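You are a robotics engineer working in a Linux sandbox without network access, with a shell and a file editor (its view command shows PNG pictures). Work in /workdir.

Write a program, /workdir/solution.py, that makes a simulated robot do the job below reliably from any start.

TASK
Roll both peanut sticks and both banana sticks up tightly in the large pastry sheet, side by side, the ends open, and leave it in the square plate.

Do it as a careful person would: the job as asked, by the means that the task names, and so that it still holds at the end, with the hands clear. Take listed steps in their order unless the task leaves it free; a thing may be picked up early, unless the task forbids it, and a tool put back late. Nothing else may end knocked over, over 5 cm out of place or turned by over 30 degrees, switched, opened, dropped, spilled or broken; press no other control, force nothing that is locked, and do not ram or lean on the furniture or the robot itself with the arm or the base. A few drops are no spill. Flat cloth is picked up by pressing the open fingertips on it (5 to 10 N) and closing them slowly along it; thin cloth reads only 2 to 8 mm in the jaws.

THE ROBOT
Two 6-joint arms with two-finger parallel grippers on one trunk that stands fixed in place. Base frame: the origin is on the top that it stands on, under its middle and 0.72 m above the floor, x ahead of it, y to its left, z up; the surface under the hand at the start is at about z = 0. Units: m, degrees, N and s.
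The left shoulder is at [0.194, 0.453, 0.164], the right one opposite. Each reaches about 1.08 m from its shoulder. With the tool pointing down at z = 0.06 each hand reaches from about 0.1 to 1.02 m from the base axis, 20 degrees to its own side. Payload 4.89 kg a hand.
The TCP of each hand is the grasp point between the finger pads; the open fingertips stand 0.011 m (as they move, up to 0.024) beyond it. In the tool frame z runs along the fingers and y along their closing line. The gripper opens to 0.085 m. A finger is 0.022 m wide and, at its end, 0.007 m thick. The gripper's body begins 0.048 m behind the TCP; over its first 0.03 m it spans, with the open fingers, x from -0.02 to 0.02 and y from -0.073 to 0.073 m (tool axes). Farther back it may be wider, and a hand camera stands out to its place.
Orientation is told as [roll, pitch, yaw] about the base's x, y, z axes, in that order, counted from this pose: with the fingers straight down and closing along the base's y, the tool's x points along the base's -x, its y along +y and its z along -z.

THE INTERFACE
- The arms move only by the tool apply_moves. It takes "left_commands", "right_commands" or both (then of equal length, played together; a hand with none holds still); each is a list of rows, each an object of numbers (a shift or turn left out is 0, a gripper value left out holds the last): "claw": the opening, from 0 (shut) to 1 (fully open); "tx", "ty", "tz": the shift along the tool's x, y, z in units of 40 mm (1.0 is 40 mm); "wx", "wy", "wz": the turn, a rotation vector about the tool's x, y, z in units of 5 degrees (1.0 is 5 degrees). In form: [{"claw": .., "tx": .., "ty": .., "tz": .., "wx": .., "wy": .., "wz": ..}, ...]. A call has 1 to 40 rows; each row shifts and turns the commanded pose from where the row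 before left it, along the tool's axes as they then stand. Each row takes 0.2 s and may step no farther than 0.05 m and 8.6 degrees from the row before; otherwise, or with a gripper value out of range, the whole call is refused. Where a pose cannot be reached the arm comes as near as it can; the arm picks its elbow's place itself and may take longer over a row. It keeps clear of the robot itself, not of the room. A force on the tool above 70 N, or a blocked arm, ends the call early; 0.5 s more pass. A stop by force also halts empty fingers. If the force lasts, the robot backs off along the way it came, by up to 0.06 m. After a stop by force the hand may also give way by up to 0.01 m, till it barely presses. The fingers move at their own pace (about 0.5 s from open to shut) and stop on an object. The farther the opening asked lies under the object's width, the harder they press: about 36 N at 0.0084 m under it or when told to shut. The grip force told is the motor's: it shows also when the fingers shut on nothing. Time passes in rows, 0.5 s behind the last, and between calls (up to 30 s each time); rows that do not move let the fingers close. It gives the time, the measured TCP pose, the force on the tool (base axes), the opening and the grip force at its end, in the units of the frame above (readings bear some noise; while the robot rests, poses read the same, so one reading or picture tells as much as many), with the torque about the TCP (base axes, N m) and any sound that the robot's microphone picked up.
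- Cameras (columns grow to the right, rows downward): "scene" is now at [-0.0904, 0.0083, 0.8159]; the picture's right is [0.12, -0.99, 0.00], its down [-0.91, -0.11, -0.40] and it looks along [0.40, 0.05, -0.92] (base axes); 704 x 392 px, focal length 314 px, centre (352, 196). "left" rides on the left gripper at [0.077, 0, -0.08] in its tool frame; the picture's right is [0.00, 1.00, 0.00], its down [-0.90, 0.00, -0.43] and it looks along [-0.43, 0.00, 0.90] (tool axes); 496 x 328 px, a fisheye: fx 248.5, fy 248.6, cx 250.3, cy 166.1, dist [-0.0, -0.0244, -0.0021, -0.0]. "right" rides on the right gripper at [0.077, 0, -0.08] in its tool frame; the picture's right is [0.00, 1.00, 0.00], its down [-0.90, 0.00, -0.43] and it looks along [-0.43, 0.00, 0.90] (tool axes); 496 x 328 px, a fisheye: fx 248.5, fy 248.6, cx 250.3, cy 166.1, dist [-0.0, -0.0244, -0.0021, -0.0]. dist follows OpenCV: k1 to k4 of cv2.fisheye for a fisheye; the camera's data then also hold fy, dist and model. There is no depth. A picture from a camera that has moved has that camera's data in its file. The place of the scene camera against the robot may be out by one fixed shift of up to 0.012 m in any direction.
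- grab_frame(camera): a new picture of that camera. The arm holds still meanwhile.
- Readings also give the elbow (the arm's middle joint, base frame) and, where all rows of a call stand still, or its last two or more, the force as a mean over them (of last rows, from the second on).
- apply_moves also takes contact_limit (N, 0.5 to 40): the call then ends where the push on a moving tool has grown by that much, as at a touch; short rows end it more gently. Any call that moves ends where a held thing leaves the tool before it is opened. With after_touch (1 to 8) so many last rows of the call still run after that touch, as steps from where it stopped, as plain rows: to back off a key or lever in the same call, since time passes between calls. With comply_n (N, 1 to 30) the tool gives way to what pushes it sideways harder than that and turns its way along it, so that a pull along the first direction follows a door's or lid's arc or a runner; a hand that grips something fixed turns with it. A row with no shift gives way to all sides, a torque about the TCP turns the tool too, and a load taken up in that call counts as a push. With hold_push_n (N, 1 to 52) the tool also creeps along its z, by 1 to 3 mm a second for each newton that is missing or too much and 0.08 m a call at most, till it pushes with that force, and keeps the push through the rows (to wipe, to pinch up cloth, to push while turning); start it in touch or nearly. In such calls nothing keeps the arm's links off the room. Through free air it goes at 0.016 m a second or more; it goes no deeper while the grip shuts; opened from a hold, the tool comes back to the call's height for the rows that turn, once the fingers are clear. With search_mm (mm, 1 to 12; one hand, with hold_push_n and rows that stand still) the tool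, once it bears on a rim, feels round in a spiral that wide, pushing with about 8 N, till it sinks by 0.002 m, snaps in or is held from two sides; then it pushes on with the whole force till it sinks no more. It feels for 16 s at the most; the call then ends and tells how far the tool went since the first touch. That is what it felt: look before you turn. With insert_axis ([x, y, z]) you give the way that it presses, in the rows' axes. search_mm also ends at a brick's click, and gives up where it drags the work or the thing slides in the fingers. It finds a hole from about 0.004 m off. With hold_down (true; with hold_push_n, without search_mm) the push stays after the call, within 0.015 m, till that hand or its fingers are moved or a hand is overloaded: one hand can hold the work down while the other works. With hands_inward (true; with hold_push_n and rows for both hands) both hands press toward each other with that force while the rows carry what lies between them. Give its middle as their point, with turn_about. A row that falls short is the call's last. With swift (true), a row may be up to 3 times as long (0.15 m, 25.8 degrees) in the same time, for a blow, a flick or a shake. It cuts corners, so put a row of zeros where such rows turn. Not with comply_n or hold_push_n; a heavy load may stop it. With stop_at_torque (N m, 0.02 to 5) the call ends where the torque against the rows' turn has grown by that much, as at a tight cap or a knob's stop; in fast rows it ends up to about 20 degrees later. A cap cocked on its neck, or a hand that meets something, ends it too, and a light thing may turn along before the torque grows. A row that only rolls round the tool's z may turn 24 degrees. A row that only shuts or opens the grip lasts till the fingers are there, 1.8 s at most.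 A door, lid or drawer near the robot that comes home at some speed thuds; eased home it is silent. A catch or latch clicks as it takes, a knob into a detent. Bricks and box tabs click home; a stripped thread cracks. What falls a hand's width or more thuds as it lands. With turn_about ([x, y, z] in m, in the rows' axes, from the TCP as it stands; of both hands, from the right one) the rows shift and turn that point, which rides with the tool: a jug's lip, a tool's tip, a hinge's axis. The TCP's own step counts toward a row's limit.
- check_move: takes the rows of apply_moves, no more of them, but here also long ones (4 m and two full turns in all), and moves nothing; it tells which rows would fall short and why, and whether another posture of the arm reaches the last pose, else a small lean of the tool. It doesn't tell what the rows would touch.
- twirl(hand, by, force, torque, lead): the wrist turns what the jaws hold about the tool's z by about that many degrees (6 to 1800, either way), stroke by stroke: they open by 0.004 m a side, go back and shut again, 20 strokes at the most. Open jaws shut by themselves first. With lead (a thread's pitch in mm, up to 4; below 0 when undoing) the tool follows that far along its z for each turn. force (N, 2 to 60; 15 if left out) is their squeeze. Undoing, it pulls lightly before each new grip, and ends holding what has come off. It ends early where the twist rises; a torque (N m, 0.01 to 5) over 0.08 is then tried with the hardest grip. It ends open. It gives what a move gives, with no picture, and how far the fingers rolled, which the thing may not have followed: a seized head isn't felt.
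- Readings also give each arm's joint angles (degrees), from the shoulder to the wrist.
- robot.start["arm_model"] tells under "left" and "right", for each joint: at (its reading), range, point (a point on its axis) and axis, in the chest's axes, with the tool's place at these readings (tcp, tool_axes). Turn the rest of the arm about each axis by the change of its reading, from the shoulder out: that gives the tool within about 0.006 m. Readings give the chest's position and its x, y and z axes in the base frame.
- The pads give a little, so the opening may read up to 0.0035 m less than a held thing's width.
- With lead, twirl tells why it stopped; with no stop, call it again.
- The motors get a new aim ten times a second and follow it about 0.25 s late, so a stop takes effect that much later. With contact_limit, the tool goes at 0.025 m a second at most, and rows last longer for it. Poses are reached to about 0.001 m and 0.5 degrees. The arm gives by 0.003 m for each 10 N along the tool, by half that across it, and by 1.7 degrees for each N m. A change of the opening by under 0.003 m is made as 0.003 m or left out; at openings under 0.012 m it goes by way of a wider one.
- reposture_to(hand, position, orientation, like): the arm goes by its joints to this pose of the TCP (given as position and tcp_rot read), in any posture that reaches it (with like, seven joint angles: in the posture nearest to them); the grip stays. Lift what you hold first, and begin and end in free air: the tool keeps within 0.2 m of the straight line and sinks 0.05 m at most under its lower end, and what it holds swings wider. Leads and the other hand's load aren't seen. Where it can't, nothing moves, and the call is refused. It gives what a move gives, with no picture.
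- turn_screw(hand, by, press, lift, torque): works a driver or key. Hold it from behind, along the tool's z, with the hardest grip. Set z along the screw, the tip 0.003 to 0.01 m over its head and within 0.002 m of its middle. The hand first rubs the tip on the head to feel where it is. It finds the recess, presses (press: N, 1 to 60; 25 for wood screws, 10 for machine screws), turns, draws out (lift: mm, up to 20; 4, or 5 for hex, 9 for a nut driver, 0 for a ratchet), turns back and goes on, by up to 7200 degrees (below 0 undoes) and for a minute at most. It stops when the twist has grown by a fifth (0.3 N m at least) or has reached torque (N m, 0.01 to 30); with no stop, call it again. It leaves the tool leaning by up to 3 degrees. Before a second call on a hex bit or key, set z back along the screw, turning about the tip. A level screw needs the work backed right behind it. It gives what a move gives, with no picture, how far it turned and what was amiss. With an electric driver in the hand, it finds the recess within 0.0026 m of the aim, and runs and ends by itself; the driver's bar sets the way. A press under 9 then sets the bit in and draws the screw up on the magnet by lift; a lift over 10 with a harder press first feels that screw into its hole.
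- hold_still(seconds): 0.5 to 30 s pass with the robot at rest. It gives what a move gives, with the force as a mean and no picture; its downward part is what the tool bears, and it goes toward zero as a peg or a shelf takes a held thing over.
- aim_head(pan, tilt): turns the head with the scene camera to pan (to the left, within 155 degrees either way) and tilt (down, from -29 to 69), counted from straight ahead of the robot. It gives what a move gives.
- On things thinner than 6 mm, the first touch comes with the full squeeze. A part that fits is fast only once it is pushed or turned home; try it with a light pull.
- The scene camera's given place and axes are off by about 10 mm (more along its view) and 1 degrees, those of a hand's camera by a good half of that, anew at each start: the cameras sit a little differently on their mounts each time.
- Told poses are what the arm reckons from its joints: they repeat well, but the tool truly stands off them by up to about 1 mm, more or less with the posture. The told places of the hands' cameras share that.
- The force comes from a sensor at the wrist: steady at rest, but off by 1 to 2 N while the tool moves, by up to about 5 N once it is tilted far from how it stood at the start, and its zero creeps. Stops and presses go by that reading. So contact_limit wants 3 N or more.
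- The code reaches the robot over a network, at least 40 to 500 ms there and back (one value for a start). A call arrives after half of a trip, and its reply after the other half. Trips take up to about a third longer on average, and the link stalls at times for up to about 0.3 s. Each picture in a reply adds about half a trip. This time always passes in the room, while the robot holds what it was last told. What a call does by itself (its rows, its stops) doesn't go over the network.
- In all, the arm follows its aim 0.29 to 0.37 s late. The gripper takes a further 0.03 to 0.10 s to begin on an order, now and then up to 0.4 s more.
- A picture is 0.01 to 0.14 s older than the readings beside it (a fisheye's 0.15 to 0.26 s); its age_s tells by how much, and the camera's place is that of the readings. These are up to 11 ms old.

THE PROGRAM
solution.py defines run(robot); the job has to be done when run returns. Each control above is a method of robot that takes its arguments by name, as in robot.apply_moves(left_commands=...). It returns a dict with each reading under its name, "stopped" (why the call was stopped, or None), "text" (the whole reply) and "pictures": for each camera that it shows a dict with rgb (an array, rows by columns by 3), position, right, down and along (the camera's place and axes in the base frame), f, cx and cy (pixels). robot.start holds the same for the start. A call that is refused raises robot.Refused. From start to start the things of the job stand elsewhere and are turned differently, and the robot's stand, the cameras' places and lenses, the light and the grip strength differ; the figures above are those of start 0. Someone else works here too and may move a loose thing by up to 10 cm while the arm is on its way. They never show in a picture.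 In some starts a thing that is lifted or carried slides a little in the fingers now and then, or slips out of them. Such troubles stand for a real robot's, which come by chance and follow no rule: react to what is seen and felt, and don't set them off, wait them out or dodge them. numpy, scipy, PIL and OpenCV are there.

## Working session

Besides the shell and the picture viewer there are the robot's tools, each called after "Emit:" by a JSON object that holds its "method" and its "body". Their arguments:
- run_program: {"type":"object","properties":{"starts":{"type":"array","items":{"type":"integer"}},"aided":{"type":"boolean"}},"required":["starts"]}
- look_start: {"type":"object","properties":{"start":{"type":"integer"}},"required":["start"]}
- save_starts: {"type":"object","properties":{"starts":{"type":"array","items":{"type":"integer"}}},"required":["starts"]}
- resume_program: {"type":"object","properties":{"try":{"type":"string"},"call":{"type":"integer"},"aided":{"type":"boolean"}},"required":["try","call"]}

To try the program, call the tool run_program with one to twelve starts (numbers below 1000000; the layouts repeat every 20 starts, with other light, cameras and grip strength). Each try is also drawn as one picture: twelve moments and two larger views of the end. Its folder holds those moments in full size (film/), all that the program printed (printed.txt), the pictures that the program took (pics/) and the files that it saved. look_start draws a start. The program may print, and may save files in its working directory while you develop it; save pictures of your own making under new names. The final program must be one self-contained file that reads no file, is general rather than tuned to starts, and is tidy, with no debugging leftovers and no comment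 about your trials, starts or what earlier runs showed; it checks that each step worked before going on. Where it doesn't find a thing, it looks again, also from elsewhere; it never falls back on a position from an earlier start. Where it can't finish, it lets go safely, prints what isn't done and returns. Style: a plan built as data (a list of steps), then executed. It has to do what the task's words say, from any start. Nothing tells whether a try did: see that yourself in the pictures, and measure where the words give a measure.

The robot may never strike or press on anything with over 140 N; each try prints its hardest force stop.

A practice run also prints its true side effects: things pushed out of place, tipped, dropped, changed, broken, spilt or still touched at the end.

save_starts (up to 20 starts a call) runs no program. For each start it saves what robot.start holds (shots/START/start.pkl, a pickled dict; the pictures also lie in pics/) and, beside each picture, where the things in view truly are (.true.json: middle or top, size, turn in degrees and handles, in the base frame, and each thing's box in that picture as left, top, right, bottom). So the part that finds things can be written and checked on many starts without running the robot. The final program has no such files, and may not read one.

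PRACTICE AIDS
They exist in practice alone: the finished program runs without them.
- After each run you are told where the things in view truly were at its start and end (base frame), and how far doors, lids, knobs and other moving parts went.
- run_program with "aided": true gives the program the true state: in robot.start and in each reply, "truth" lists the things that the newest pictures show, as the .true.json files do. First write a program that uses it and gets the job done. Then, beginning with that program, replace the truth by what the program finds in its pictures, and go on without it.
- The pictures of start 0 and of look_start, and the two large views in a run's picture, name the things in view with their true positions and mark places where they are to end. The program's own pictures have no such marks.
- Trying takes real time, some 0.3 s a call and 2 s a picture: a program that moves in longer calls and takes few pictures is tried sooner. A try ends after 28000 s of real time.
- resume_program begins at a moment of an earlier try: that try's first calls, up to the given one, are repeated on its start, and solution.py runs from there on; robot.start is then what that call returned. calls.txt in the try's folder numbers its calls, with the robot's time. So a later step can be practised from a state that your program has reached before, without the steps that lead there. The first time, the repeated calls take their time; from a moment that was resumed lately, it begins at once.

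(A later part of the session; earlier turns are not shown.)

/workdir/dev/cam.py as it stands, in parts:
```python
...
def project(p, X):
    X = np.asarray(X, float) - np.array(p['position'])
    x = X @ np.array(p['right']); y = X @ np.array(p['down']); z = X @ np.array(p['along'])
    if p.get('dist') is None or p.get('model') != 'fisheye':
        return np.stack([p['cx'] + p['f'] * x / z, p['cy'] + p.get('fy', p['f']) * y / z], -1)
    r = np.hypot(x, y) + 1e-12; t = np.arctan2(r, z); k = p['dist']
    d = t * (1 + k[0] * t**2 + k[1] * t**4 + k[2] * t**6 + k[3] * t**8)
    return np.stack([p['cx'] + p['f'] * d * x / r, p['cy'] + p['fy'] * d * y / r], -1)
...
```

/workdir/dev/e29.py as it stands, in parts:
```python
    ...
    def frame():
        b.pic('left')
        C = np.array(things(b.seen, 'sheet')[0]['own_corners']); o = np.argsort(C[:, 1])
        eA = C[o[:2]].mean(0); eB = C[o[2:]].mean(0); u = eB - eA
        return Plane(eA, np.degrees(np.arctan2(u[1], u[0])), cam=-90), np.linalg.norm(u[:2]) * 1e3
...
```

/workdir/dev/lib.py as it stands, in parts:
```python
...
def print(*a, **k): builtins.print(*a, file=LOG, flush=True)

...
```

View /tmp/a.png

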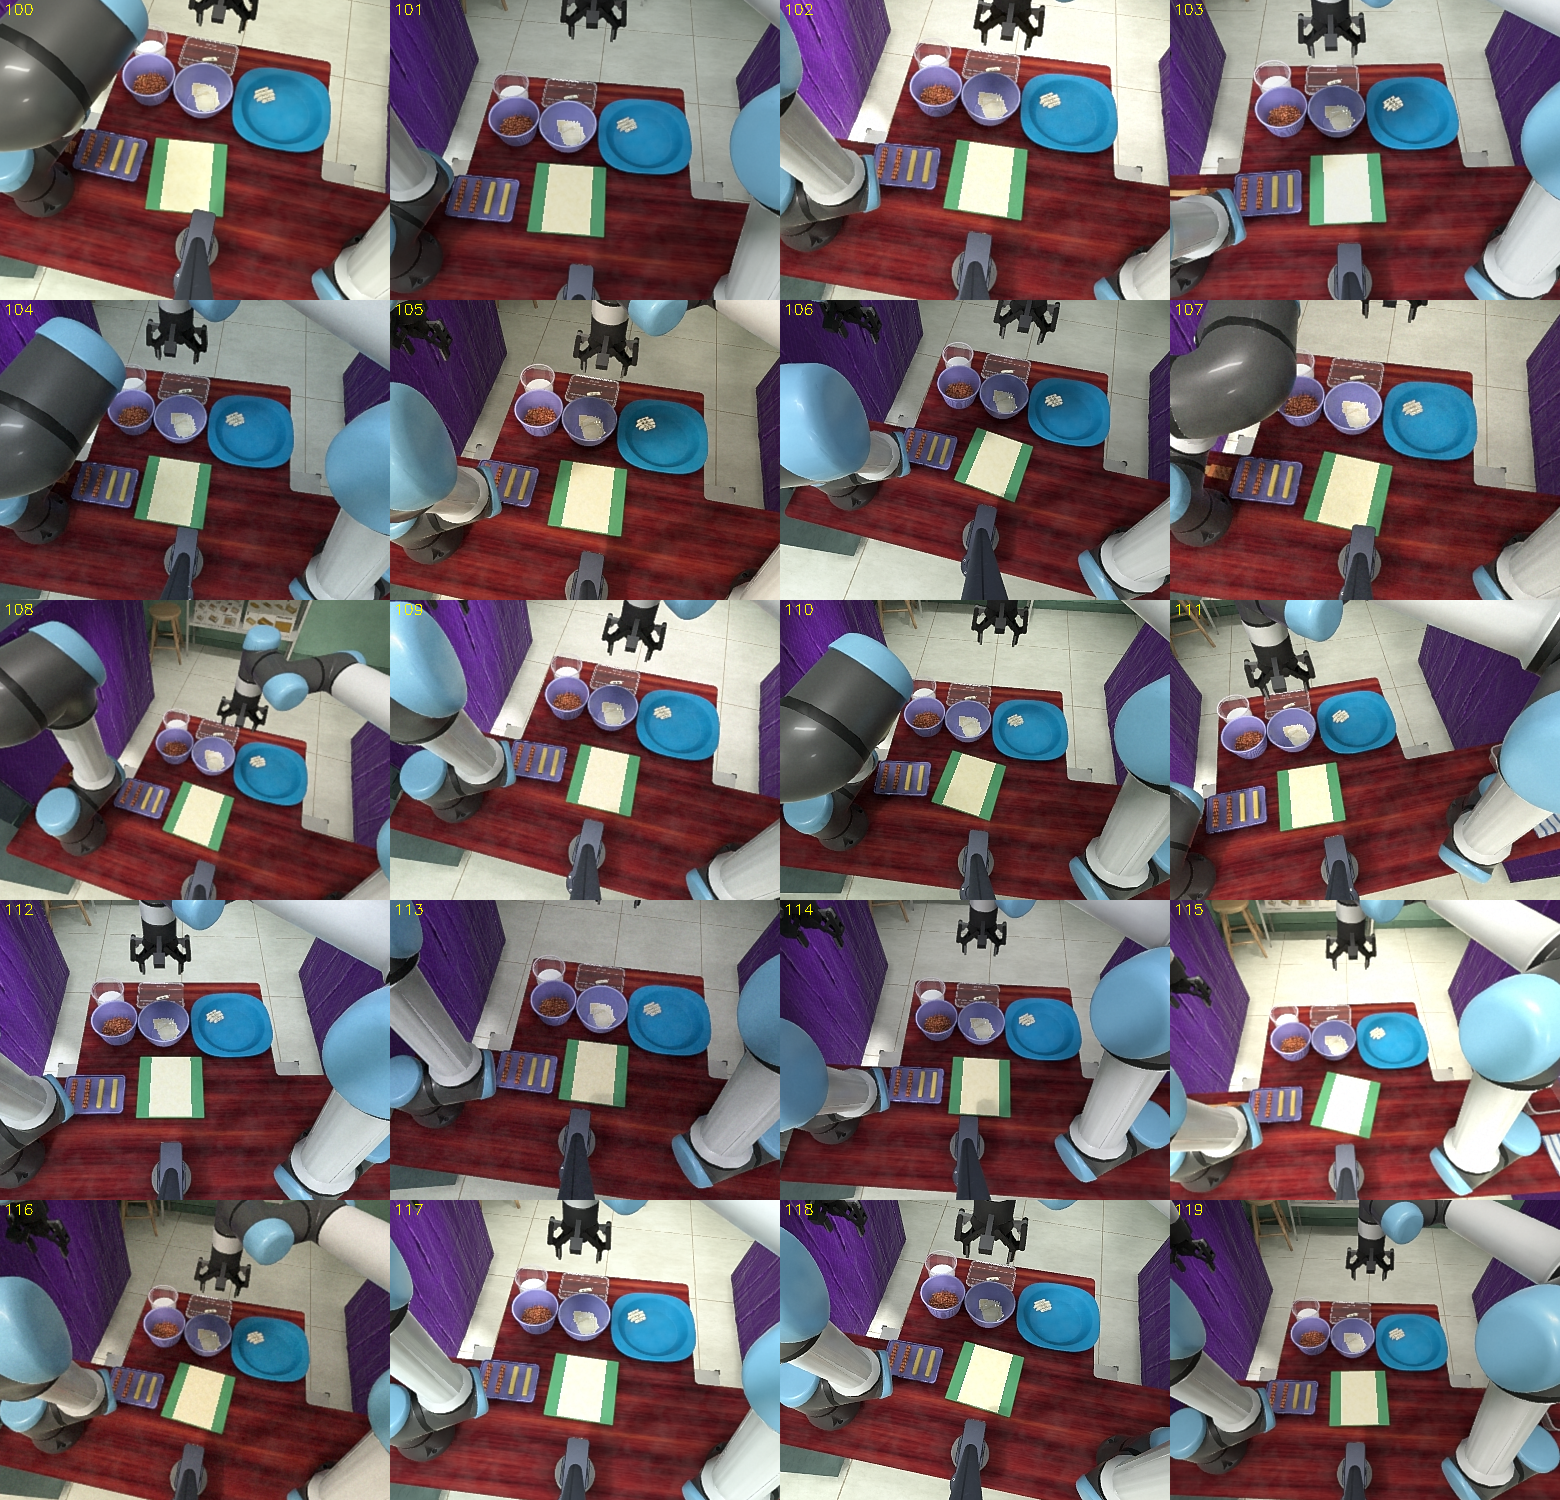

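```bash
cd /workdir; python3 - <<'P'
import pickle,numpy as np
for s in range(20):
    o=[]
    for k in (s,s+100):
        st=pickle.load(open(f'shots/{k}/start.pkl','rb'))
        o.append((st['left_position'],st['left_tcp_rot'][2],st['right_position']))
    print(s,*o, np.round(st['arm_model']['left'][0]['point'] if isinstance(st['arm_model']['left'],list) else 0,3) if 0 else '')
st=pickle.load(open(f'shots/111/start.pkl','rb')); print(st['text'][:1500]); print(st['arm_model']['left'])
P
```

```text
0 ([0.139, 0.6583, 0.2401], 0.0, [0.473, 0.0375, 0.2709]) ([0.2661, 0.6567, 0.3065], 0.0, [0.4713, 0.055, 0.2494]) 
1 ([0.3466, 0.9155, 0.214], 0.0, [0.3874, 0.0237, 0.3264]) ([0.3084, 0.7809, 0.4272], 0.0, [0.5604, 0.0235, 0.3022]) 
2 ([0.4987, 0.4989, 0.3117], 0.0, [0.4747, 0.0004, 0.2654]) ([0.5347, 0.4607, 0.3046], 0.0, [0.4748, 0.005, 0.259]) 
3 ([0.4388, 0.4059, 0.3279], 0.1, [0.558, -0.0576, 0.2942]) ([0.4282, 0.4168, 0.3162], 0.0, [0.4743, 0.0249, 0.2746]) 
4 ([0.1407, 0.6591, 0.333], 0.0, [0.473, 0.039, 0.2485]) ([0.2567, 0.6484, 0.3208], -0.1, [0.4666, 0.0881, 0.2661]) 
5 ([0.4315, 0.6645, 0.2616], 0.0, [0.4749, 0.0014, 0.2609]) ([0.4347, 0.4799, 0.2776], 0.0, [0.472, 0.0486, 0.2655]) 
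6 ([0.4279, 0.4919, 0.2625], -0.1, [0.4738, 0.0235, 0.3127]) ([0.4204, 0.4447, 0.2567], 0.0, [0.4746, 0.0111, 0.2964]) 
7 ([0.26, 0.6509, 0.3347], 0.0, [0.4738, 0.0307, 0.2647]) ([0.1524, 0.6673, 0.2727], 0.0, [0.4746, 0.006, 0.3336]) 
8 ([0.3547, 0.9162, 0.234], 0.0, [0.4746, 0.0018, 0.336]) ([0.3073, 0.786, 0.4097], 0.0, [0.4746, 0.0109, 0.2425]) 
9 ([0.5164, 0.5498, 0.3207], 0.0, [0.4736, 0.0354, 0.2611]) ([0.4924, 0.5063, 0.3129], 0.0, [0.4748, 0.0106, 0.2852]) 
10 ([0.4322, 0.57, 0.3106], 0.0, [0.4744, 0.0129, 0.2537]) ([0.2738, 0.664, 0.3131], 0.0, [0.5613, 0.0027, 0.3168]) 
11 ([0.3081, 0.7826, 0.4238], 0.0, [0.4697, 0.0669, 0.2453]) ([0.394, 1.0313, 0.288], 0.0, [0.3861, 0.0427, 0.3242]) 
12 ([0.5529, 0.5882, 0.2447], 0.0, [0.561, -0.0213, 0.237]) ([0.4593, 0.5559, 0.2526], 0.0, [0.4741, 0.0209, 0.279]) 
13 ([0.4957, 0.4743, 0.2643], 0.1, [0.4742, -0.021, 0.3398]) ([0.6128, 0.4573, 0.3158], 0.0, [0.5609, -0.0252, 0.3257]) 
14 ([0.5126, 0.4049, 0.3012], 0.0, [0.4746, -0.0111, 0.264]) ([0.4489, 0.4079, 0.3397], 0.0, [0.5612, -0.0077, 0.239]) 
15 ([0.4586, 0.4569, 0.2481], 0.0, [0.3864, 0.0414, 0.3255]) ([0.4693, 0.4314, 0.265], 0.1, [0.5598, -0.0444, 0.3097]) 
16 ([0.5458, 0.5732, 0.2692], 0.0, [0.5608, 0.0058, 0.24]) ([0.4592, 0.4909, 0.3277], 0.0, [0.4743, 0.01, 0.2645]) 
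17 ([0.5197, 0.5063, 0.2667], 0.0, [0.4736, 0.0279, 0.2917]) ([0.549, 0.5136, 0.3415], 0.0, [0.4726, 0.0474, 0.2972]) 
18 ([0.5063, 0.6308, 0.2943], -0.1, [0.4739, -0.0241, 0.279]) ([0.4888, 0.4488, 0.2556], 0.0, [0.3861, 0.0405, 0.3431]) 
19 ([0.4883, 0.5046, 0.3181], 0.0, [0.4746, -0.001, 0.3376]) ([0.5324, 0.5014, 0.3035], 0.0, [0.56, -0.0254, 0.2643]) 
time_s: 0.0
left_position: [0.394, 1.0313, 0.288]
left_tcp_rot: [0.0, 0.0, 0.0]
left_contact_force: [0.0, 0.0, 0.0]
left_torque: [0.0, 0.0, 0.0]
left_width: 0.0851
left_finger_force: 0.0
left_joint angles: [-72.4, 26.9, 0.0, 65.1, 91.9, 90.0, -72.4]
left_elbow: [0.1248, 0.601, 0.5429]
right_position: [0.3861, 0.0427, 0.3242]
right_tcp_rot: [0.0, 0.0, 0.0]
right_contact_force: [0.0, 0.0, 0.0]
right_torque: [0.0, 0.0, 0.0]
right_width: 0.0851
right_finger_force: 0.1
right_joint angles: [41.1, 7.9, 0.0, 84.8, 92.7, 90.0, 41.1]
right_elbow: [0.0989, -0.376, 0.585]
chest position: [-0.0002, -0.0, 0.1638]
chest axes: [[1.0, 0.0, 0.0], [0.0, 1.0, 0.0], [0.0, 0.0, 1.0]]
head pan, tilt: [-12.6, 62.8]
{'at': [-72.44, 26.85, 0.0, 65.07, 91.89, 89.99, -72.43], 'range': [[-170.0, 170.0], [-95.0, 112.0], [0.0, 0.0], [2.0, 164.0], [-66.0, 273.0], [-170.0, 170.0], [-175.0, 175.0]], 'point': [[0.06, 0.42, 0.0], [0.1916, 0.3784, 0.0], [0.1916, 0.3784, 0.0], [0.1246, 0.6009, 0.3792], [0.2428, 0.9744, 0.3661], [0.3639, 0.9361, 0.3661], [0.3941, 1.0314, 0.266]], 'axis': [[0.0, 0.0, -1.0], [-0.9534, 0.3018, 0.0], [0.0, 0.0, 0.0], [-0.9534, 0.3018, 0.0], [0.9534, -0.3018, 0.0], [0.3018, 0.9534, -0.0005], [0.0001, 0.0005, 1.0]], 'slides': [False, False, False, False, False, False, False], 'tcp': [0.3941, 1.0313, 0.124], 'tool_axes': [[-1.0, -0.0002, 0.0001], [-0.0002, 1.0, -0.0005], [-0.0001, -0.0005, -1.0]]}
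```

```bash
cd /workdir; mkdir -p dev/p; cat > dev/p/stats.py <<'P'
import sys,glob,pickle,numpy as np,cv2
sys.path.insert(0,'dev'); from cam import project
def dirv(y): return np.array([np.cos(np.radians(y)),np.sin(np.radians(y)),0])
S={k:[] for k in ('sheet','peanut','banana','tray','board','table','plate','peanutS','bananaS')}
def samp(p,X,k):
    q=project(p,X).round().astype(int); h,w=p['rgb'].shape[:2]
    q=q[(q[:,0]>=0)&(q[:,0]<w)&(q[:,1]>=0)&(q[:,1]<h)]
    if len(q): S[k].append(cv2.GaussianBlur(p['rgb'],(0,0),0.8)[q[:,1],q[:,0]])
for f in glob.glob('runs/*/v_twist.pkl')+glob.glob('runs/*/v_tray0.pkl')+glob.glob('runs/*/v_stack[01].pkl'):
    p,T=pickle.load(open(f,'rb'))
    if isinstance(T,dict): T=T['things']
    if not T: continue
    if 'twist' in f:
        C=np.array([t for t in T if t['name'].endswith('sheet')][0]['own_corners'])
        a,b=np.random.rand(2,300,1)*0.7+0.15
        samp(p,C[0]+(C[1]-C[0])*a+(C[3]-C[0])*b,'sheet')
    for t in T:
        if t['name'].endswith('stick'):
            k=t['name'][:6]; c=np.array(t['centre'])
            if 'stack' in f:
                if c[2]<0.014 or (k=='peanut')!=('stack0' in f): continue
                k+='S'
            elif 'tray0' in f and k=='banana' and c[1]>0.0 and 0: continue
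            samp(p,c+[0,0,0.005]+np.linspace(-0.035,0.035,60)[:,None]*dirv(t['yaw']),k)
for k,v in S.items():
    if not v: continue
    a=np.concatenate(v); h=cv2.cvtColor(a[None].astype(np.float32)/255,cv2.COLOR_RGB2HSV)[0]
    h[:,0]=(h[:,0]+90)%360-90
    print(k,len(a)); 
    for i,n in enumerate('HSV'): print('  ',n,np.round(np.percentile(h[:,i],[1,5,25,50,75,95,99]),2))
P
python3 dev/p/stats.py
```

```text
sheet 17700
   H [-60.     0.    40.34  60.    65.71 180.   240.  ]
   S [0.   0.   0.01 0.06 0.13 0.23 0.28]
   V [0.69 0.75 0.9  0.96 1.   1.   1.  ]
peanut 14160
   H [-82.5  -35.56  15.    19.12  22.41 257.78 267.5 ]
   S [0.18 0.24 0.33 0.55 0.62 0.69 0.74]
   V [0.23 0.3  0.42 0.52 0.63 0.8  0.92]
banana 14160
   H [-72.    19.07  43.85  46.52  50.2  260.57 267.27]
   S [0.03 0.09 0.3  0.44 0.48 0.54 0.58]
   V [0.15 0.29 0.51 0.71 0.88 1.   1.  ]
peanutS 6960
   H [15.   17.31 20.17 22.02 24.26 28.67 34.44]
   S [0.36 0.48 0.58 0.63 0.68 0.73 0.77]
   V [0.39 0.48 0.64 0.75 0.85 0.98 1.  ]
bananaS 7080
   H [39.8  40.94 46.99 48.55 50.82 55.86 60.  ]
   S [0.31 0.36 0.43 0.47 0.49 0.54 0.6 ]
   V [0.56 0.63 0.83 0.9  0.95 1.   1.  ]
```

```bash
cd /workdir; cat runs/*/log.txt 2>/dev/null | grep -oE 'gf=[0-9.]+ [a-zA-Z].*' | grep -v 'stop=None' | sed -E 's/gf=[0-9.]+ //; s/[0-9.]+/N/g' | sort | uniq -c | sort -rn | head; cat runs/*/log.txt | grep -h 'left the tool' | cut -c1-330 | head -8; grep -h 'SHORT' runs/*/log.txt | cut -c1-500 | head -4; head -20 runs/039_start0/calls.txt | cut -c1-200; ls runs/039_start0/pics | head; cat runs/039_start0/pics/*left.json | head -c 900; sed -n 1,60p dev/g5.py | grep -n -A14 'def nudge\|def loop\|def pinch'
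```

```text
     17 stopped in row N (left hand): the held thing left the tool; the commanded pose is now the measured one
      3 stopped in row N (left hand): the force on the tool passed its limit at N N (the readings are from after the stop); the commanded pose is now the measured one
[63] carry left rows=18 t=116.1 real=19.9 p=[0.2465 0.0261 0.122 ] err=[-223.4  183.6   -1.8] rot=[-0.1, 0.0, 168.7] F=[-0.1, -0.1, 0.4] T=[0.02, -0.02, -0.03] w=0.0292 gf=0.0 stopped in row 5 (left hand): the held thing left the tool; the commanded pose is now the measured one
[44] lift left rows=6 t=80.3 real=27.3 p=[ 0.2045 -0.0431  0.174 ] err=[ 0.8 -0.   0.4] rot=[0.0, 0.3, 2.0] F=[-0.3, 0.0, -0.2] T=[0.0, -0.06, -0.01] w=0.0332 gf=5.3 stopped in row 6 (left hand): the held thing left the tool; the commanded pose is now the measured one
[59] grip left rows=11 t=108.3 real=27.2 p=[ 0.2033 -0.0445  0.0347] err=[ 0.8 -0.9 -0.7] rot=[0.2, -0.3, 180.0] F=[0.4, -0.7, -0.1] T=[0.12, 0.05, 0.0] w=0.0336 gf=1.0 stopped in row 11 (left hand): the held thing left the tool; the commanded pose is now the measured one
[42] grip left rows=11 t=71.2 real=26.5 p=[ 0.2318 -0.0229  0.0354] err=[-0.7  0.6 -0.1] rot=[0.4, -0.2, -15.2] F=[-0.5, 0.4, 0.8] T=[-0.03, -0.04, 0.03] w=0.0329 gf=15.1 stopped in row 11 (left hand): the held thing left the tool; the commanded pose is now the measured one
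[45] turn left rows=19 t=91.6 real=51.6 p=[ 0.2422 -0.1483  0.1696] err=[-0.1  1.1  0.1] rot=[-0.1, -0.1, 177.6] F=[-0.1, -0.2, -0.6] T=[0.02, -0.02, 0.0] w=0.032 gf=0.0 stopped in row 18 (left hand): the held thing left the tool; the commanded pose is now the measured one
[45] lift left rows=6 t=83.0 real=15.0 p=[0.1999 0.0356 0.0411] err=[-1.000e-01 -1.390e+01 -1.324e+02] rot=[0.2, -0.2, -0.5] F=[-0.2, 0.1, -1.4] T=[-0.01, -0.02, -0.02] w=0.0336 gf=5.0 stopped in row 1 (left hand): the held thing left the tool; the commanded pose is now the measured one
[44] arc left rows=13 t=72.9 real=46.2 p=[ 0.2705 -0.0322  0.071 ] err=[-1.1 -0.  -0.4] rot=[32.7, -0.3, -1.8] F=[1.7, 0.0, -1.6] T=[0.09, 0.24, 0.12] w=0.0 gf=18.8 stopped in row 13 (left hand): the held thing left the tool; the commanded pose is now the measured one
[56] carry left rows=14 t=95.2 real=18.3 p=[ 0.2721 -0.027   0.0929] err=[-202.8  182.5   -0.5] rot=[0.0, 0.0, -6.8] F=[0.5, -0.6, -1.2] T=[0.07, 0.05, -0.04] w=0.0325 gf=0.0 stopped in row 5 (left hand): the held thing left the tool; the commanded pose is now the measured one
SHORT: ["right hand out of reach, approached as far as the arm can: row 7 (row 7: the arm would meet the robot's body; short by 0.003 m and 1.0 degrees)"]
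1 1.7 s aim_head
2 5.6 s apply_moves
3 9.4 s apply_moves
4 11.9 s apply_moves
5 12.0 s grab_frame
6 14.4 s apply_moves
7 14.5 s grab_frame
8 16.4 s apply_moves
9 16.5 s grab_frame
10 19.3 s apply_moves
11 22.4 s apply_moves
12 23.5 s apply_moves
13 24.8 s apply_moves
14 24.9 s grab_frame
15 28.1 s apply_moves
16 31.6 s apply_moves
17 34.5 s apply_moves
18 37.0 s apply_moves
19 38.5 s apply_moves
20 38.5 s grab_frame
000_left.json
000_left.png
000_right.json
000_right.png
000_scene.json
000_scene.png
007_left.json
007_left.png
009_left.json
009_left.png
{"position": [0.0626, 0.6583, 0.3194], "right": [-0.0003, 1.0, 0.0], "down": [0.9025, 0.0003, 0.4305], "along": [0.4305, 0.0001, -0.9025], "f": 248.5, "cx": 250.3, "cy": 166.1, "fy": 248.6, "dist": [-0.0, -0.0244, -0.0021, -0.0], "model": "fisheye", "age_s": 0.215}{"position": [0.1051, 0.0526, 0.2789], "right": [-0.1222, 0.9925, 0.0037], "down": [0.897, 0.1089, 0.4284], "along": [0.4248, 0.0557, -0.9035], "f": 248.5, "cx": 250.3, "cy": 166.1, "fy": 248.6, "dist": [-0.0, -0.0244, -0.0021, -0.0], "model": "fisheye", "age_s": 0.224}{"position": [0.2576, 0.0711, 0.2797], "right": [0.119, -0.9929, 0.0008], "down": [-0.8979, -0.1073, 0.4271], "along": [-0.4239, -0.0515, -0.9042], "f": 248.5, "cx": 250.3, "cy": 166.1, "fy": 248.6, "dist": [-0.0, -0.0244, -0.0021, -0.0], "model": "fisheye", "age_s": 0.221}{"position": [0.1772, 0.1387, 0.2283], "right": [0.9976, 0.0699, -0.0058], "down": [0.0656,24:def nudge(b, P, e, d, sp, name):
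25-    t0, w = -4, 40
26-    b.go('left', [P.at(e - 4, 60, t0, w, -1), P.at(e - 4, 14, t0, w, -1), P.at(e - 4, 8.5, t0, w, -1, step=0.003)], 'down')
27-    b.go('left', [dict(n=3)], 'press', hold_push_n=3)
28-    p, R = b.cmd['left']
29-    q = p + R[:, 2] * ext(w / 1e3) - rot(P.v, t0) @ P.u * w / 2e3
30-    s, z = (q - P.o) @ P.u * 1e3, q[2] * 1e3
31-    print('pad at', s, z)
32-    b.go('left', [dict(p=p + P.u * (e + d + 1 - s) / 1e3, n=4)], 'push', hold_push_n=3)
33-    b.go('left', [P.at(e + d + 1, z + 1.5, t0, w, -1, n=1)], 'ease')
34-    b.pic('left', name + 'a'); sheet_info(b, P)
35-    L = b.go('left', [P.at(e + d + 2, z + 1.5, -3, 30, -1, n=1), P.at(e + d + 4, z + 1.5, -2, 20, -1, n=1), P.at(e + d + 6, z + 1.5, -1, 12, -1, n=1)] + [P.at(e + sp - x * 0.6, z + 1.5, 0, x, -1, n=1) for x in (7, 3, 0, 0)], 'shut')
36-    b.pic('left', name + 'c'); sheet_info(b, P)
37-    return L['left_width']
38-
```

```bash
cd /workdir; mkdir -p dev/s; cat > dev/s/a_base.py <<'P'
"""Roll two peanut sticks and two banana sticks up in a pastry sheet and leave the roll in the plate.

The left hand does the work and finds things with its own camera. It lays the sheet so that one end
hangs over the board's edge, crimps a lip into the other, piles the four sticks side by side across
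it, winds both ends round them and carries the roll to the plate.

Lengths are in mm, angles in degrees and forces in N; places are given in the base frame.
"""
import re
from collections import namedtuple

import cv2
import numpy as np
from scipy.optimize import least_squares
from scipy.spatial.transform import Rotation

UP = np.array([0.0, 0.0, 1.0])
POINTING_DOWN = np.diag([-1.0, 1.0, -1.0])
OPEN = 85.0
STICK_LENGTH, STICK_WIDTH = 95.0, 16.0
FLOOR = 4.0  # height of the tray's and the plate's floor over the table


class Failed(Exception):
    """A step could not be done."""


# ---------------------------------------------------------------------------------------- geometry

def sin(angle):
    return np.sin(np.radians(angle))


def cos(angle):
    return np.cos(np.radians(angle))


def heading(yaw):
    return np.array([cos(yaw), sin(yaw), 0.0])


def bearing(vector):
    return np.degrees(np.arctan2(vector[1], vector[0]))


def nearest(angle, to, period=180):
    """The angle that equals the given one, but for whole periods, and lies nearest to another."""
    return to + (angle - to + period / 2) % period - period / 2


def raised(point, z):
    return np.array([point[0], point[1], z], float)


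def apart(a, b):
    return np.hypot(a[0] - b[0], a[1] - b[1])


def turn(axis, angle):
    return Rotation.from_rotvec(np.asarray(axis, float) * np.radians(angle)).as_matrix()


class Box(namedtuple('Box', 'centre yaw length width')):
    """A level rectangle whose length runs along its yaw."""

    def local(self, points):
        """Coordinates of the points along and across the box."""
        offset = np.asarray(points)[..., :2] - self.centre[:2]
        return offset @ heading(self.yaw)[:2], offset @ heading(self.yaw + 90)[:2]

    def point(self, along, across=0.0):
        return self.centre + heading(self.yaw) * along + heading(self.yaw + 90) * across

    def outside(self, points):
        """How far the points lie outside the outline; below zero within it."""
        along, across = self.local(points)
        return np.maximum(abs(along) - self.length / 2, abs(across) - self.width / 2)

    def facing(self, yaw):
        """The same rectangle, with that side as its length which runs nearest to the yaw."""
        new = nearest(self.yaw, yaw, 90)
        if round((new - self.yaw) / 90) % 2:
            return Box(self.centre, new, self.width, self.length)
        return self._replace(yaw=new)


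def box_around(points, z):
    centre, (length, width), yaw = cv2.minAreaRect(np.float32(points[:, :2]))
    box = Box(raised(centre, z), yaw, length, width)
    return box if length >= width else box.facing(yaw + 90)

P
cat > dev/s/b_vision.py <<'P'

# ------------------------------------------------------------------------------------------ vision

# hue from and to, saturation from and to, least brightness
COLOURS = {
    'board': (85, 170, 0.19, 1.0, 0.15),
    'plate': (182, 216, 0.45, 1.0, 0.2),
    'tray': (225, 285, 0.13, 0.62, 0.15),
    'peanut': (12, 34, 0.38, 0.85, 0.2),
    'banana': (36, 64, 0.33, 0.8, 0.25),
    'sheet': (0, 360, 0.0, 0.33, 0.33),
}


class View:
    """A picture and the place of its camera, corrected by a shift and a turn in the camera's axes."""

    def __init__(self, picture, mount=np.zeros(6), hidden=()):
        self.picture, self.hidden = picture, hidden
        told = np.array([picture['right'], picture['down'], picture['along']], float).T
        self.origin = np.array(picture['position']) * 1000 + told @ mount[:3]
        self.axes = told @ Rotation.from_rotvec(np.radians(mount[3:])).as_matrix()
        self.focal = np.array([picture['f'], picture.get('fy', picture['f'])])
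        self.middle = np.array([picture['cx'], picture['cy']])
        self.angles = np.linspace(0, 1.45, 600)
        if picture.get('model') == 'fisheye':
            self.radii = self.angles * np.polyval([*picture['dist'][::-1], 1], self.angles ** 2)
        else:
            self.radii = np.tan(self.angles)

    def pixels(self, points):
        seen = (points - self.origin) @ self.axes
        aside = np.hypot(seen[..., 0], seen[..., 1]) + 1e-9
        radius = np.interp(np.arctan2(aside, seen[..., 2]), self.angles, self.radii)
        return self.middle + self.focal * seen[..., :2] * (radius / aside)[..., None]

    def points(self, pixels, z):
        """Where the rays through the pixels meet the level z."""
        flat = (pixels - self.middle) / self.focal
        radius = np.hypot(flat[..., 0], flat[..., 1]) + 1e-9
        angle = np.interp(radius, self.radii, self.angles)
        rays = np.concatenate([flat * (np.sin(angle) / radius)[..., None], np.cos(angle)[..., None]], -1)
        rays = rays @ self.axes.T
        return self.origin + rays * ((z - self.origin[2]) / rays[..., 2])[..., None]

    def visible(self):
        """The pixels that show the room: inside the lens's circle and not behind a finger."""
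        rows, columns = self.picture['rgb'].shape[:2]
        mask = np.zeros((rows, columns), np.uint8)
        mask[1:-1, 1:-1] = 1
        if self.picture.get('model') == 'fisheye':
            y, x = np.mgrid[:rows, :columns]
            mask[np.hypot(x - self.middle[0], y - self.middle[1]) > 0.98 * columns / 2] = 0
        for corners in self.hidden:
            cv2.fillConvexPoly(mask, cv2.convexHull(np.int32(self.pixels(corners))), 0)
        return mask


class Chart:
    """A view redrawn from straight above at the level z, one pixel to the mm, sorted by colour."""

    def __init__(self, view, centre, z, reach=200):
        self.view, self.z = view, z
        self.corner = np.asarray(centre[:2], float) - reach
        x, y = np.mgrid[:2 * reach, :2 * reach]
        self.places = np.dstack([x + self.corner[0], y + self.corner[1], np.full(x.shape, z)])
        source = np.float32(view.pixels(self.places))
        smooth = cv2.GaussianBlur(np.float32(view.picture['rgb']) / 255, (0, 0), 0.7)
        self.hsv = cv2.cvtColor(cv2.remap(smooth, source, None, cv2.INTER_LINEAR), cv2.COLOR_RGB2HSV)
        self.visible = cv2.remap(view.visible(), source, None, cv2.INTER_NEAREST) > 0

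    def mask(self, *colours):
        hue, saturation, value = cv2.split(self.hsv)
        found = np.zeros(hue.shape, bool)
        for colour in colours:
            hue0, hue1, least, most, dimmest = COLOURS[colour]
            found |= ((hue >= hue0) & (hue <= hue1) & (saturation >= least) & (saturation <= most)
                      & (value >= dimmest))
        if colours == ('sheet',):
            found &= ~self.mask('board', 'tray')
        return found & self.visible

    def patches(self, mask, least, close=3, thin=3):
        """The mask's patches of at least that area, with gaps closed and slivers cut; largest first."""
        mask = np.uint8(mask)
        for operation, size in ((cv2.MORPH_CLOSE, close), (cv2.MORPH_OPEN, thin)):
            mask = cv2.morphologyEx(mask, operation, cv2.getStructuringElement(cv2.MORPH_ELLIPSE, (size, size)))
        _, labels, stats, _ = cv2.connectedComponentsWithStats(mask)
        areas = stats[:, cv2.CC_STAT_AREA]
        return [labels == i for i in np.argsort(-areas) if i and areas[i] >= least]

    def outline(self, patch):
        """The points of the patch's outer edge, where that is really seen."""
        contours, _ = cv2.findContours(np.uint8(patch), cv2.RETR_EXTERNAL, cv2.CHAIN_APPROX_NONE)
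        y, x = max(contours, key=len)[:, 0].T
        clear = cv2.erode(np.uint8(self.visible), np.ones((7, 7)), borderValue=0)[x, y] > 0
        return self.places[x[clear], y[clear]]

    def seen_whole(self, patch):
        return cv2.erode(np.uint8(self.visible), np.ones((5, 5)), borderValue=0)[patch].all()


def fit_box(outline, box, corners=6):
    """Fit a rectangle to an outline, leaving out its corners and stray points."""
    along, across = box.local(outline)
    outline = outline[(abs(along) < box.length / 2 - corners) | (abs(across) < box.width / 2 - corners)]

    def made(x):
        return Box(raised(x, box.centre[2]), *x[2:])

    start = [*box.centre[:2], *box[1:]]
    return made(least_squares(lambda x: made(x).outside(outline), start, loss='cauchy').x)


def board_outline(chart):
    """The outline of the board together with the sheet on it, or None."""
    green = chart.mask('board')
    for patch in chart.patches(chart.mask('board', 'sheet'), 15000, close=5, thin=15):
        box = box_around(chart.places[patch], chart.z)
        if 0.1 < green[patch].mean() < 0.8 and 150 < box.width and box.length < 300:
            return chart.outline(patch)
    return None


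def calibrate(views, centre, z):
    """How the camera truly sits on the hand: the correction with which all views agree on the board."""
    sights = []
    for view in views:
        outline = board_outline(Chart(view, centre, z))
        if outline is not None:
            box = box_around(outline, z)
            along, across = box.local(outline)
            straight = (abs(along) < box.length / 2 - 10) | (abs(across) < box.width / 2 - 10)
            sights.append((view.picture, view.pixels(outline[straight][::3])))
    if len(sights) < 3:
        return None

    def misses(x):
        board = Box(raised(x[6:8], z), *x[8:])
        return np.concatenate([board.outside(View(picture, x[:6]).points(pixels, z)) for picture, pixels in sights]
                              + [x[:3] / 4, x[3:6] / 0.4])

    fit = least_squares(misses, [0] * 6 + [*box.centre[:2], *box[1:]], loss='soft_l1')
    if np.median(abs(fit.fun)) > 1.0:
        return None
    return fit.x[:6], Box(raised(fit.x[6:8], z), *fit.x[8:])


def sheet_patch(chart, near):
    """The largest patch of pastry that reaches to within a hand's width of a point, or None."""
    for patch in chart.patches(chart.mask('sheet'), 2000, close=3, thin=7):
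        if np.hypot(*(chart.places[patch][:, :2] - near[:2]).T).min() < 70:
            return patch
    return None


def find_sheet(chart, board):
    """The spread sheet, measured by its long sides and by the middles of its ends, or None."""
    patch = sheet_patch(chart, board.centre)
    if patch is None:
        return None
    outline = chart.outline(patch)
    rough = box_around(chart.places[patch], chart.z)
    along, across = rough.local(outline)
    sides = outline[(abs(along) < rough.length / 2 - 28) & (abs(across) > rough.width / 2 - 20)]
    if len(sides) < 100:
        return None

    def made(x):
        return Box(rough.point(0, x[0]), x[1], rough.length, x[2])

    sheet = made(least_squares(lambda x: abs(made(x).local(sides)[1]) - x[2] / 2, [0, rough.yaw, rough.width],
                               loss='cauchy').x)
    along, across = sheet.local(outline)
    ends = [along[(abs(across) < 14) & (along * side > 0)] for side in (-1, 1)]
    if min(map(len, ends)) < 10:
        return None
    low, high = map(np.median, ends)
    return sheet._replace(centre=sheet.point((low + high) / 2), length=high - low)


def stick_from(points):
    """The straight bar that a cloud of points makes."""
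    middle = points.mean(0)
    direction = np.linalg.eigh(np.cov(points[:, :2].T))[1][:, 1]
    bar = Box(middle, nearest(bearing(direction), 0), 0, 0)
    along, across = bar.local(points)
    low, high = np.percentile(along, [1, 99])
    return Box(bar.point((low + high) / 2), bar.yaw, (high - low) / 0.98, across.std() * 12 ** 0.5)


def two_sticks_from(points):
    """The two bars that best make up a cloud of points."""
    along, across = stick_from(points).local(points)
    choices = []
    for first in (across > 0, along > 0, along * across > 0):
        for _ in range(5):
            if not 0.2 < first.mean() < 0.8:
                break
            bars = [stick_from(points[first]), stick_from(points[~first])]
            out = [bar._replace(length=STICK_LENGTH - STICK_WIDTH, width=0).outside(points) for bar in bars]
            first = out[0] < out[1]
        else:
            choices.append((np.mean(np.minimum(*out) ** 2), bars))
    return min(choices, key=lambda choice: choice[0])[1] if choices else []


def find_sticks(chart, kind):
    """All sticks of a kind that lie wholly in view."""
    found = []
    for patch in chart.patches(chart.mask(kind), 600, close=5, thin=7):
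        if chart.seen_whole(patch):
            points = chart.places[patch]
            whole = stick_from(points)
            found += [whole] if whole.width < 1.5 * STICK_WIDTH and whole.length < 1.25 * STICK_LENGTH \
                else two_sticks_from(points)
    return [bar for bar in found if 0.82 < bar.length / STICK_LENGTH < 1.25 and 0.55 < bar.width / STICK_WIDTH < 1.5]
P
cat > dev/p/t1.py <<'P'
import sys,glob,pickle,time
for f in ('a_base','b_vision'): exec(open(f'/workdir/dev/s/{f}.py').read())
CAM_AX=np.array([[0,1,0],[-.9025,0,-.4305],[-.4305,0,.9025]]).T
def fingers(p,w=85):
    A=np.array([p['right'],p['down'],p['along']]).T@CAM_AX.T; t=np.array(p['position'])*1000-A@[77,0,-80]
    return [np.array([t+A@[x,s*(w/2+y),z] for x in(-15,15) for y,z in ((-4,15),(14,15),(-4,-25),(36,-25))]) for s in (-1,1)]+[np.array([t+A@[x,y,z] for x in(-22,22) for y in (-76,76) for z in (-22,-45)])]
def load(f,mount=np.zeros(6),w=85):
    p,T=pickle.load(open(f,'rb'))
    if isinstance(T,dict): T=T['things']
    return View(p,mount,fingers(p,w)),T
def tr(T,n): return [t for t in T if t['name'].endswith(n)]
if __name__=='__main__':
  M={}
  for d in sorted(glob.glob('/workdir/runs/*/v_cal2.pkl')):
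    d=d[:-10]
    V=[load(d+f'v_cal{i}.pkl') for i in range(3)]
    C=np.array(tr(V[0][1],'sheet')[0]['own_corners'])*1000; c=C.mean(0)
    t0=time.time(); r=calibrate([v for v,_ in V],c+[9,-7,0],8.0); t0=time.time()-t0
    if r is None: print(d,'FAIL'); continue
    m,B=r; M[d]=m
    S=find_sheet(Chart(View(V[0][0].picture,m,V[0][0].hidden),c,8.5),B)
    print(d[14:],np.round(m,2),np.round(B.centre-c,1)[:2],round(nearest(B.yaw-bearing(C[3]-C[0]),0,90),2),round(B.length,1),round(B.width,1),'| sheet',None if S is None else (np.round(S.centre-c,1)[:2],round(S.length,1),round(S.width,1)),round(t0,1))
  pickle.dump(M,open('/tmp/M.pkl','wb'))
P
python3 dev/p/t1.py 2>&1 | sed 's/np.float64//g; s/array//g' | awk 'NR%2==1' | cut -c1-150
```

```text
023_start0/ [-0.67  3.02 10.46  0.32  0.25  0.14] [ 0.4 -0.5] 0.12 201.9 198.1 | sheet (([ 0.9, -0.7]), (201.7), (123.5)) 0.1
023_start3/ [ 1.09 -0.47  2.34 -0.04 -0.15 -0.08] [ 0.  -0.7] -0.73 205.5 201.7 | sheet (([-0.3, -0.8]), (205.5), (126.0)) 0.1
024_start1/ [ 3.53  6.73 -0.96  0.18  0.07  0.02] [0.3 0.4] -0.32 205.4 200.9 | sheet (([1.9, 0.1]), (202.2), (125.4)) 0.1
024_start11/ [-0.42  5.1   9.81 -0.65 -0.33 -0.11] [ 0.2 -0.7] -0.21 201.8 197.9 | sheet (([ -0.2, -12.9]), (201.6), (149.0)) 0.1
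024_start15/ [ 2.1   0.51 -3.23  0.31  0.35  0.07] [0.3 0. ] -0.39 203.7 199.8 | sheet (([0.4, 0.1]), (203.7), (124.8)) 0.1
024_start4/ [ 0.17  8.04 -3.75  0.16  0.72  0.11] [0.4 0.3] 0.59 203.0 199.1 | sheet (([ 1.5, -0.1]), (201.0), (124.1)) 0.1
024_start6/ [ 2.85  4.59 -9.29  0.51  0.25  0.07] [-0.2 -0.2] -0.39 205.4 201.6 | sheet (([ 1.2, -0.4]), (203.0), (125.7)) 0.1
024_start9/ [ 1.08  8.78 -3.8  -0.18  0.47  0.12] [0.5 0.2] -0.32 205.0 201.4 | sheet (([ 0.5, -0.1]), (205.0), (126.5)) 0.1
026_start10/ [ -2.93  -0.15 -11.78  -0.04   0.81   0.38] [-0.6 -0.6] -0.8 205.3 201.2 | sheet (([-0.1, -1.4]), (203.1), (125.5)) 0.1
026_start13/ [ 5.26  0.75  0.18  0.04 -0.37 -0.25] [1.  0.5] -0.33 207.1 202.4 | sheet (([0.5, 0.4]), (207.0), (126.9)) 0.1
026_start15/ [-0.38  2.83 -2.14  0.69  0.9   0.22] [-0.  -0.8] -0.33 203.1 199.4 | sheet (([-0.2, -1.1]), (202.8), (124.5)) 0.1
026_start17/ [ 1.31 -0.19 -9.13  0.75  0.94  0.16] [ 1.4 -0.9] -0.38 204.8 201.1 | sheet (([ 3.1, -1. ]), (201.4), (125.0)) 0.1
026_start19/ [-5.49  2.65 -4.22  0.02  0.94  0.08] [-0.8 -1.1] -0.08 203.8 200.2 | sheet (([-1. , -1.7]), (203.1), (124.9)) 0.1
026_start7/ [ 6.56  3.03 -7.92 -0.07  0.07 -0.03] [-0.5  0. ] 0.05 201.4 198.0 | sheet (([-0.6, -0. ]), (201.1), (124.2)) 0.1
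028_start10/ [ -1.71  -0.25 -10.93  -0.06   0.72   0.11] [-0.5 -1.1] -0.65 204.9 200.8 | sheet (([ 0.6, -1.9]), (201.1), (125.4)) 0.1
028_start13/ [ 6.62  1.34  0.03  0.13 -0.67 -0.17] [1.1 0.3] -0.38 207.1 202.7 | sheet (([1.2, 0.3]), (206.5), (126.9)) 0.1
028_start15/ [-1.14  2.78 -1.62  0.7   1.04  0.23] [-0.  -0.8] -0.27 202.6 199.0 | sheet (([-0.1, -1.2]), (202.5), (124.2)) 0.1
028_start17/ [ 1.56 -0.3  -8.67  0.74  0.9   0.16] [ 1.4 -0.9] -0.4 204.5 200.8 | sheet (([ 3.1, -0.9]), (201.1), (124.8)) 0.1
028_start19/ [-6.91  2.07 -3.4  -0.11  1.23  0.15] [-0.8 -1.1] 0.09 203.4 199.8 | sheet (([-1. , -1.8]), (203.4), (125.0)) 0.1
028_start7/ [ 6.58  2.81 -7.75 -0.1   0.07 -0.03] [-0.5  0. ] 0.05 201.3 197.8 | sheet (([-0.7, -0. ]), (201.0), (124.1)) 0.1
032_start10/ [ -1.47  -0.9  -10.57  -0.17   0.58   0.11] [-0.4 -0.6] -0.65 204.4 200.4 | sheet (([ 0.8, -1.4]), (200.6), (124.9)) 0.1
032_start13/ [ 5.35  0.81  2.03  0.1  -0.41 -0.22] [1.  0.3] -0.32 205.7 201.1 | sheet (([1. , 0.1]), (206.0), (126.1)) 0.1
032_start15/ [ 1.8   3.37 -2.26  0.89  0.53  0.09] [ 0.6 -0.5] -0.44 203.0 199.3 | sheet (([ 0.8, -0.9]), (202.8), (124.2)) 0.1
032_start4/ [ 2.01  9.65 -3.15  0.47  0.42  0.12] [ 0.4 -0. ] 0.49 202.4 198.5 | sheet (([ 0. , -0.3]), (202.0), (123.5)) 0.1
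038_start0/ [ 0.59  1.63 10.08  0.1   0.05 -0.14] [ 0.5 -0.1] 0.24 201.9 197.9 | sheet (([ 2.1, -0. ]), (198.8), (123.5)) 0.1
038_start13/ [ 3.62  0.37  2.6  -0.02 -0.12 -0.19] [0.7 0.1] -0.22 205.3 200.7 | sheet (([ 2. , -0.2]), (202.0), (125.7)) 0.1
038_start15/ [-0.07  3.69 -4.53  0.77  0.81  0.21] [-0.1 -0.6] -0.33 204.9 201.0 | sheet (([-0.1, -1.1]), (204.5), (125.6)) 0.1
038_start7/ [ 6.55  2.89 -8.08 -0.08  0.07 -0.02] [-0.4  0.1] 0.06 201.7 198.1 | sheet (([-0.5, -0.1]), (201.8), (124.3)) 0.1
039_start0/ [ 0.8   2.16  9.08  0.17 -0.03 -0.11] [ 0.4 -0.3] 0.14 202.6 198.7 | sheet (([ 2.1, -0.2]), (199.7), (124.0)) 0.1
039_start14/ [ 0.42  6.2  -9.63  0.27  0.46  0.06] [ 0.3 -0.5] 0.02 203.3 199.5 | sheet (([ 0.5, -0.6]), (202.0), (124.8)) 0.1
039_start7/ [ 7.02  3.55 -7.55  0.07 -0.01 -0.02] [-0.4  0.1] 0.05 201.2 197.7 | sheet (([-0.3,  0. ]), (200.9), (124.0)) 0.1
```

```bash
cd /workdir; python3 - <<'P'
import cv2,numpy as np
ims=[cv2.imread(f'runs/024_start11/v_{n}.png') for n in ('cal0','cal1','cal2')]+[cv2.imread(f'runs/{n}/v_cal0.png') for n in ('024_start9','028_start17','039_start0')]
cv2.imwrite('/tmp/a.png',np.vstack([np.hstack(ims[:3]),np.hstack(ims[3:])]))
for im in ims[:1]+ims[3:]:
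    print([tuple(int(v) for v in im[120,x,::-1]) for x in range(150,345,13)])
P
```

```text
[(227, 75, 73), (155, 96, 69), (190, 255, 196), (190, 255, 190), (254, 252, 253), (255, 255, 255), (255, 255, 255), (254, 253, 255), (255, 254, 255), (253, 253, 252), (255, 255, 255), (252, 252, 221), (253, 255, 207), (91, 154, 95), (85, 145, 90)]
[(206, 78, 74), (155, 190, 138), (155, 250, 181), (163, 252, 183), (254, 255, 255), (255, 255, 254), (255, 255, 255), (255, 255, 255), (255, 255, 255), (255, 255, 255), (254, 255, 252), (254, 254, 254), (139, 235, 163), (132, 228, 159), (109, 42, 33)]
[(191, 73, 70), (132, 228, 170), (126, 225, 165), (165, 228, 185), (255, 254, 255), (255, 255, 255), (254, 255, 255), (255, 255, 255), (255, 255, 255), (255, 255, 255), (254, 253, 254), (255, 255, 255), (113, 209, 150), (107, 201, 144), (75, 28, 30)]
[(102, 33, 37), (81, 145, 111), (78, 146, 112), (79, 144, 111), (201, 203, 186), (199, 203, 186), (200, 202, 183), (199, 202, 183), (198, 200, 183), (196, 198, 181), (197, 200, 182), (192, 195, 174), (77, 126, 94), (62, 126, 90), (61, 124, 89)]
```

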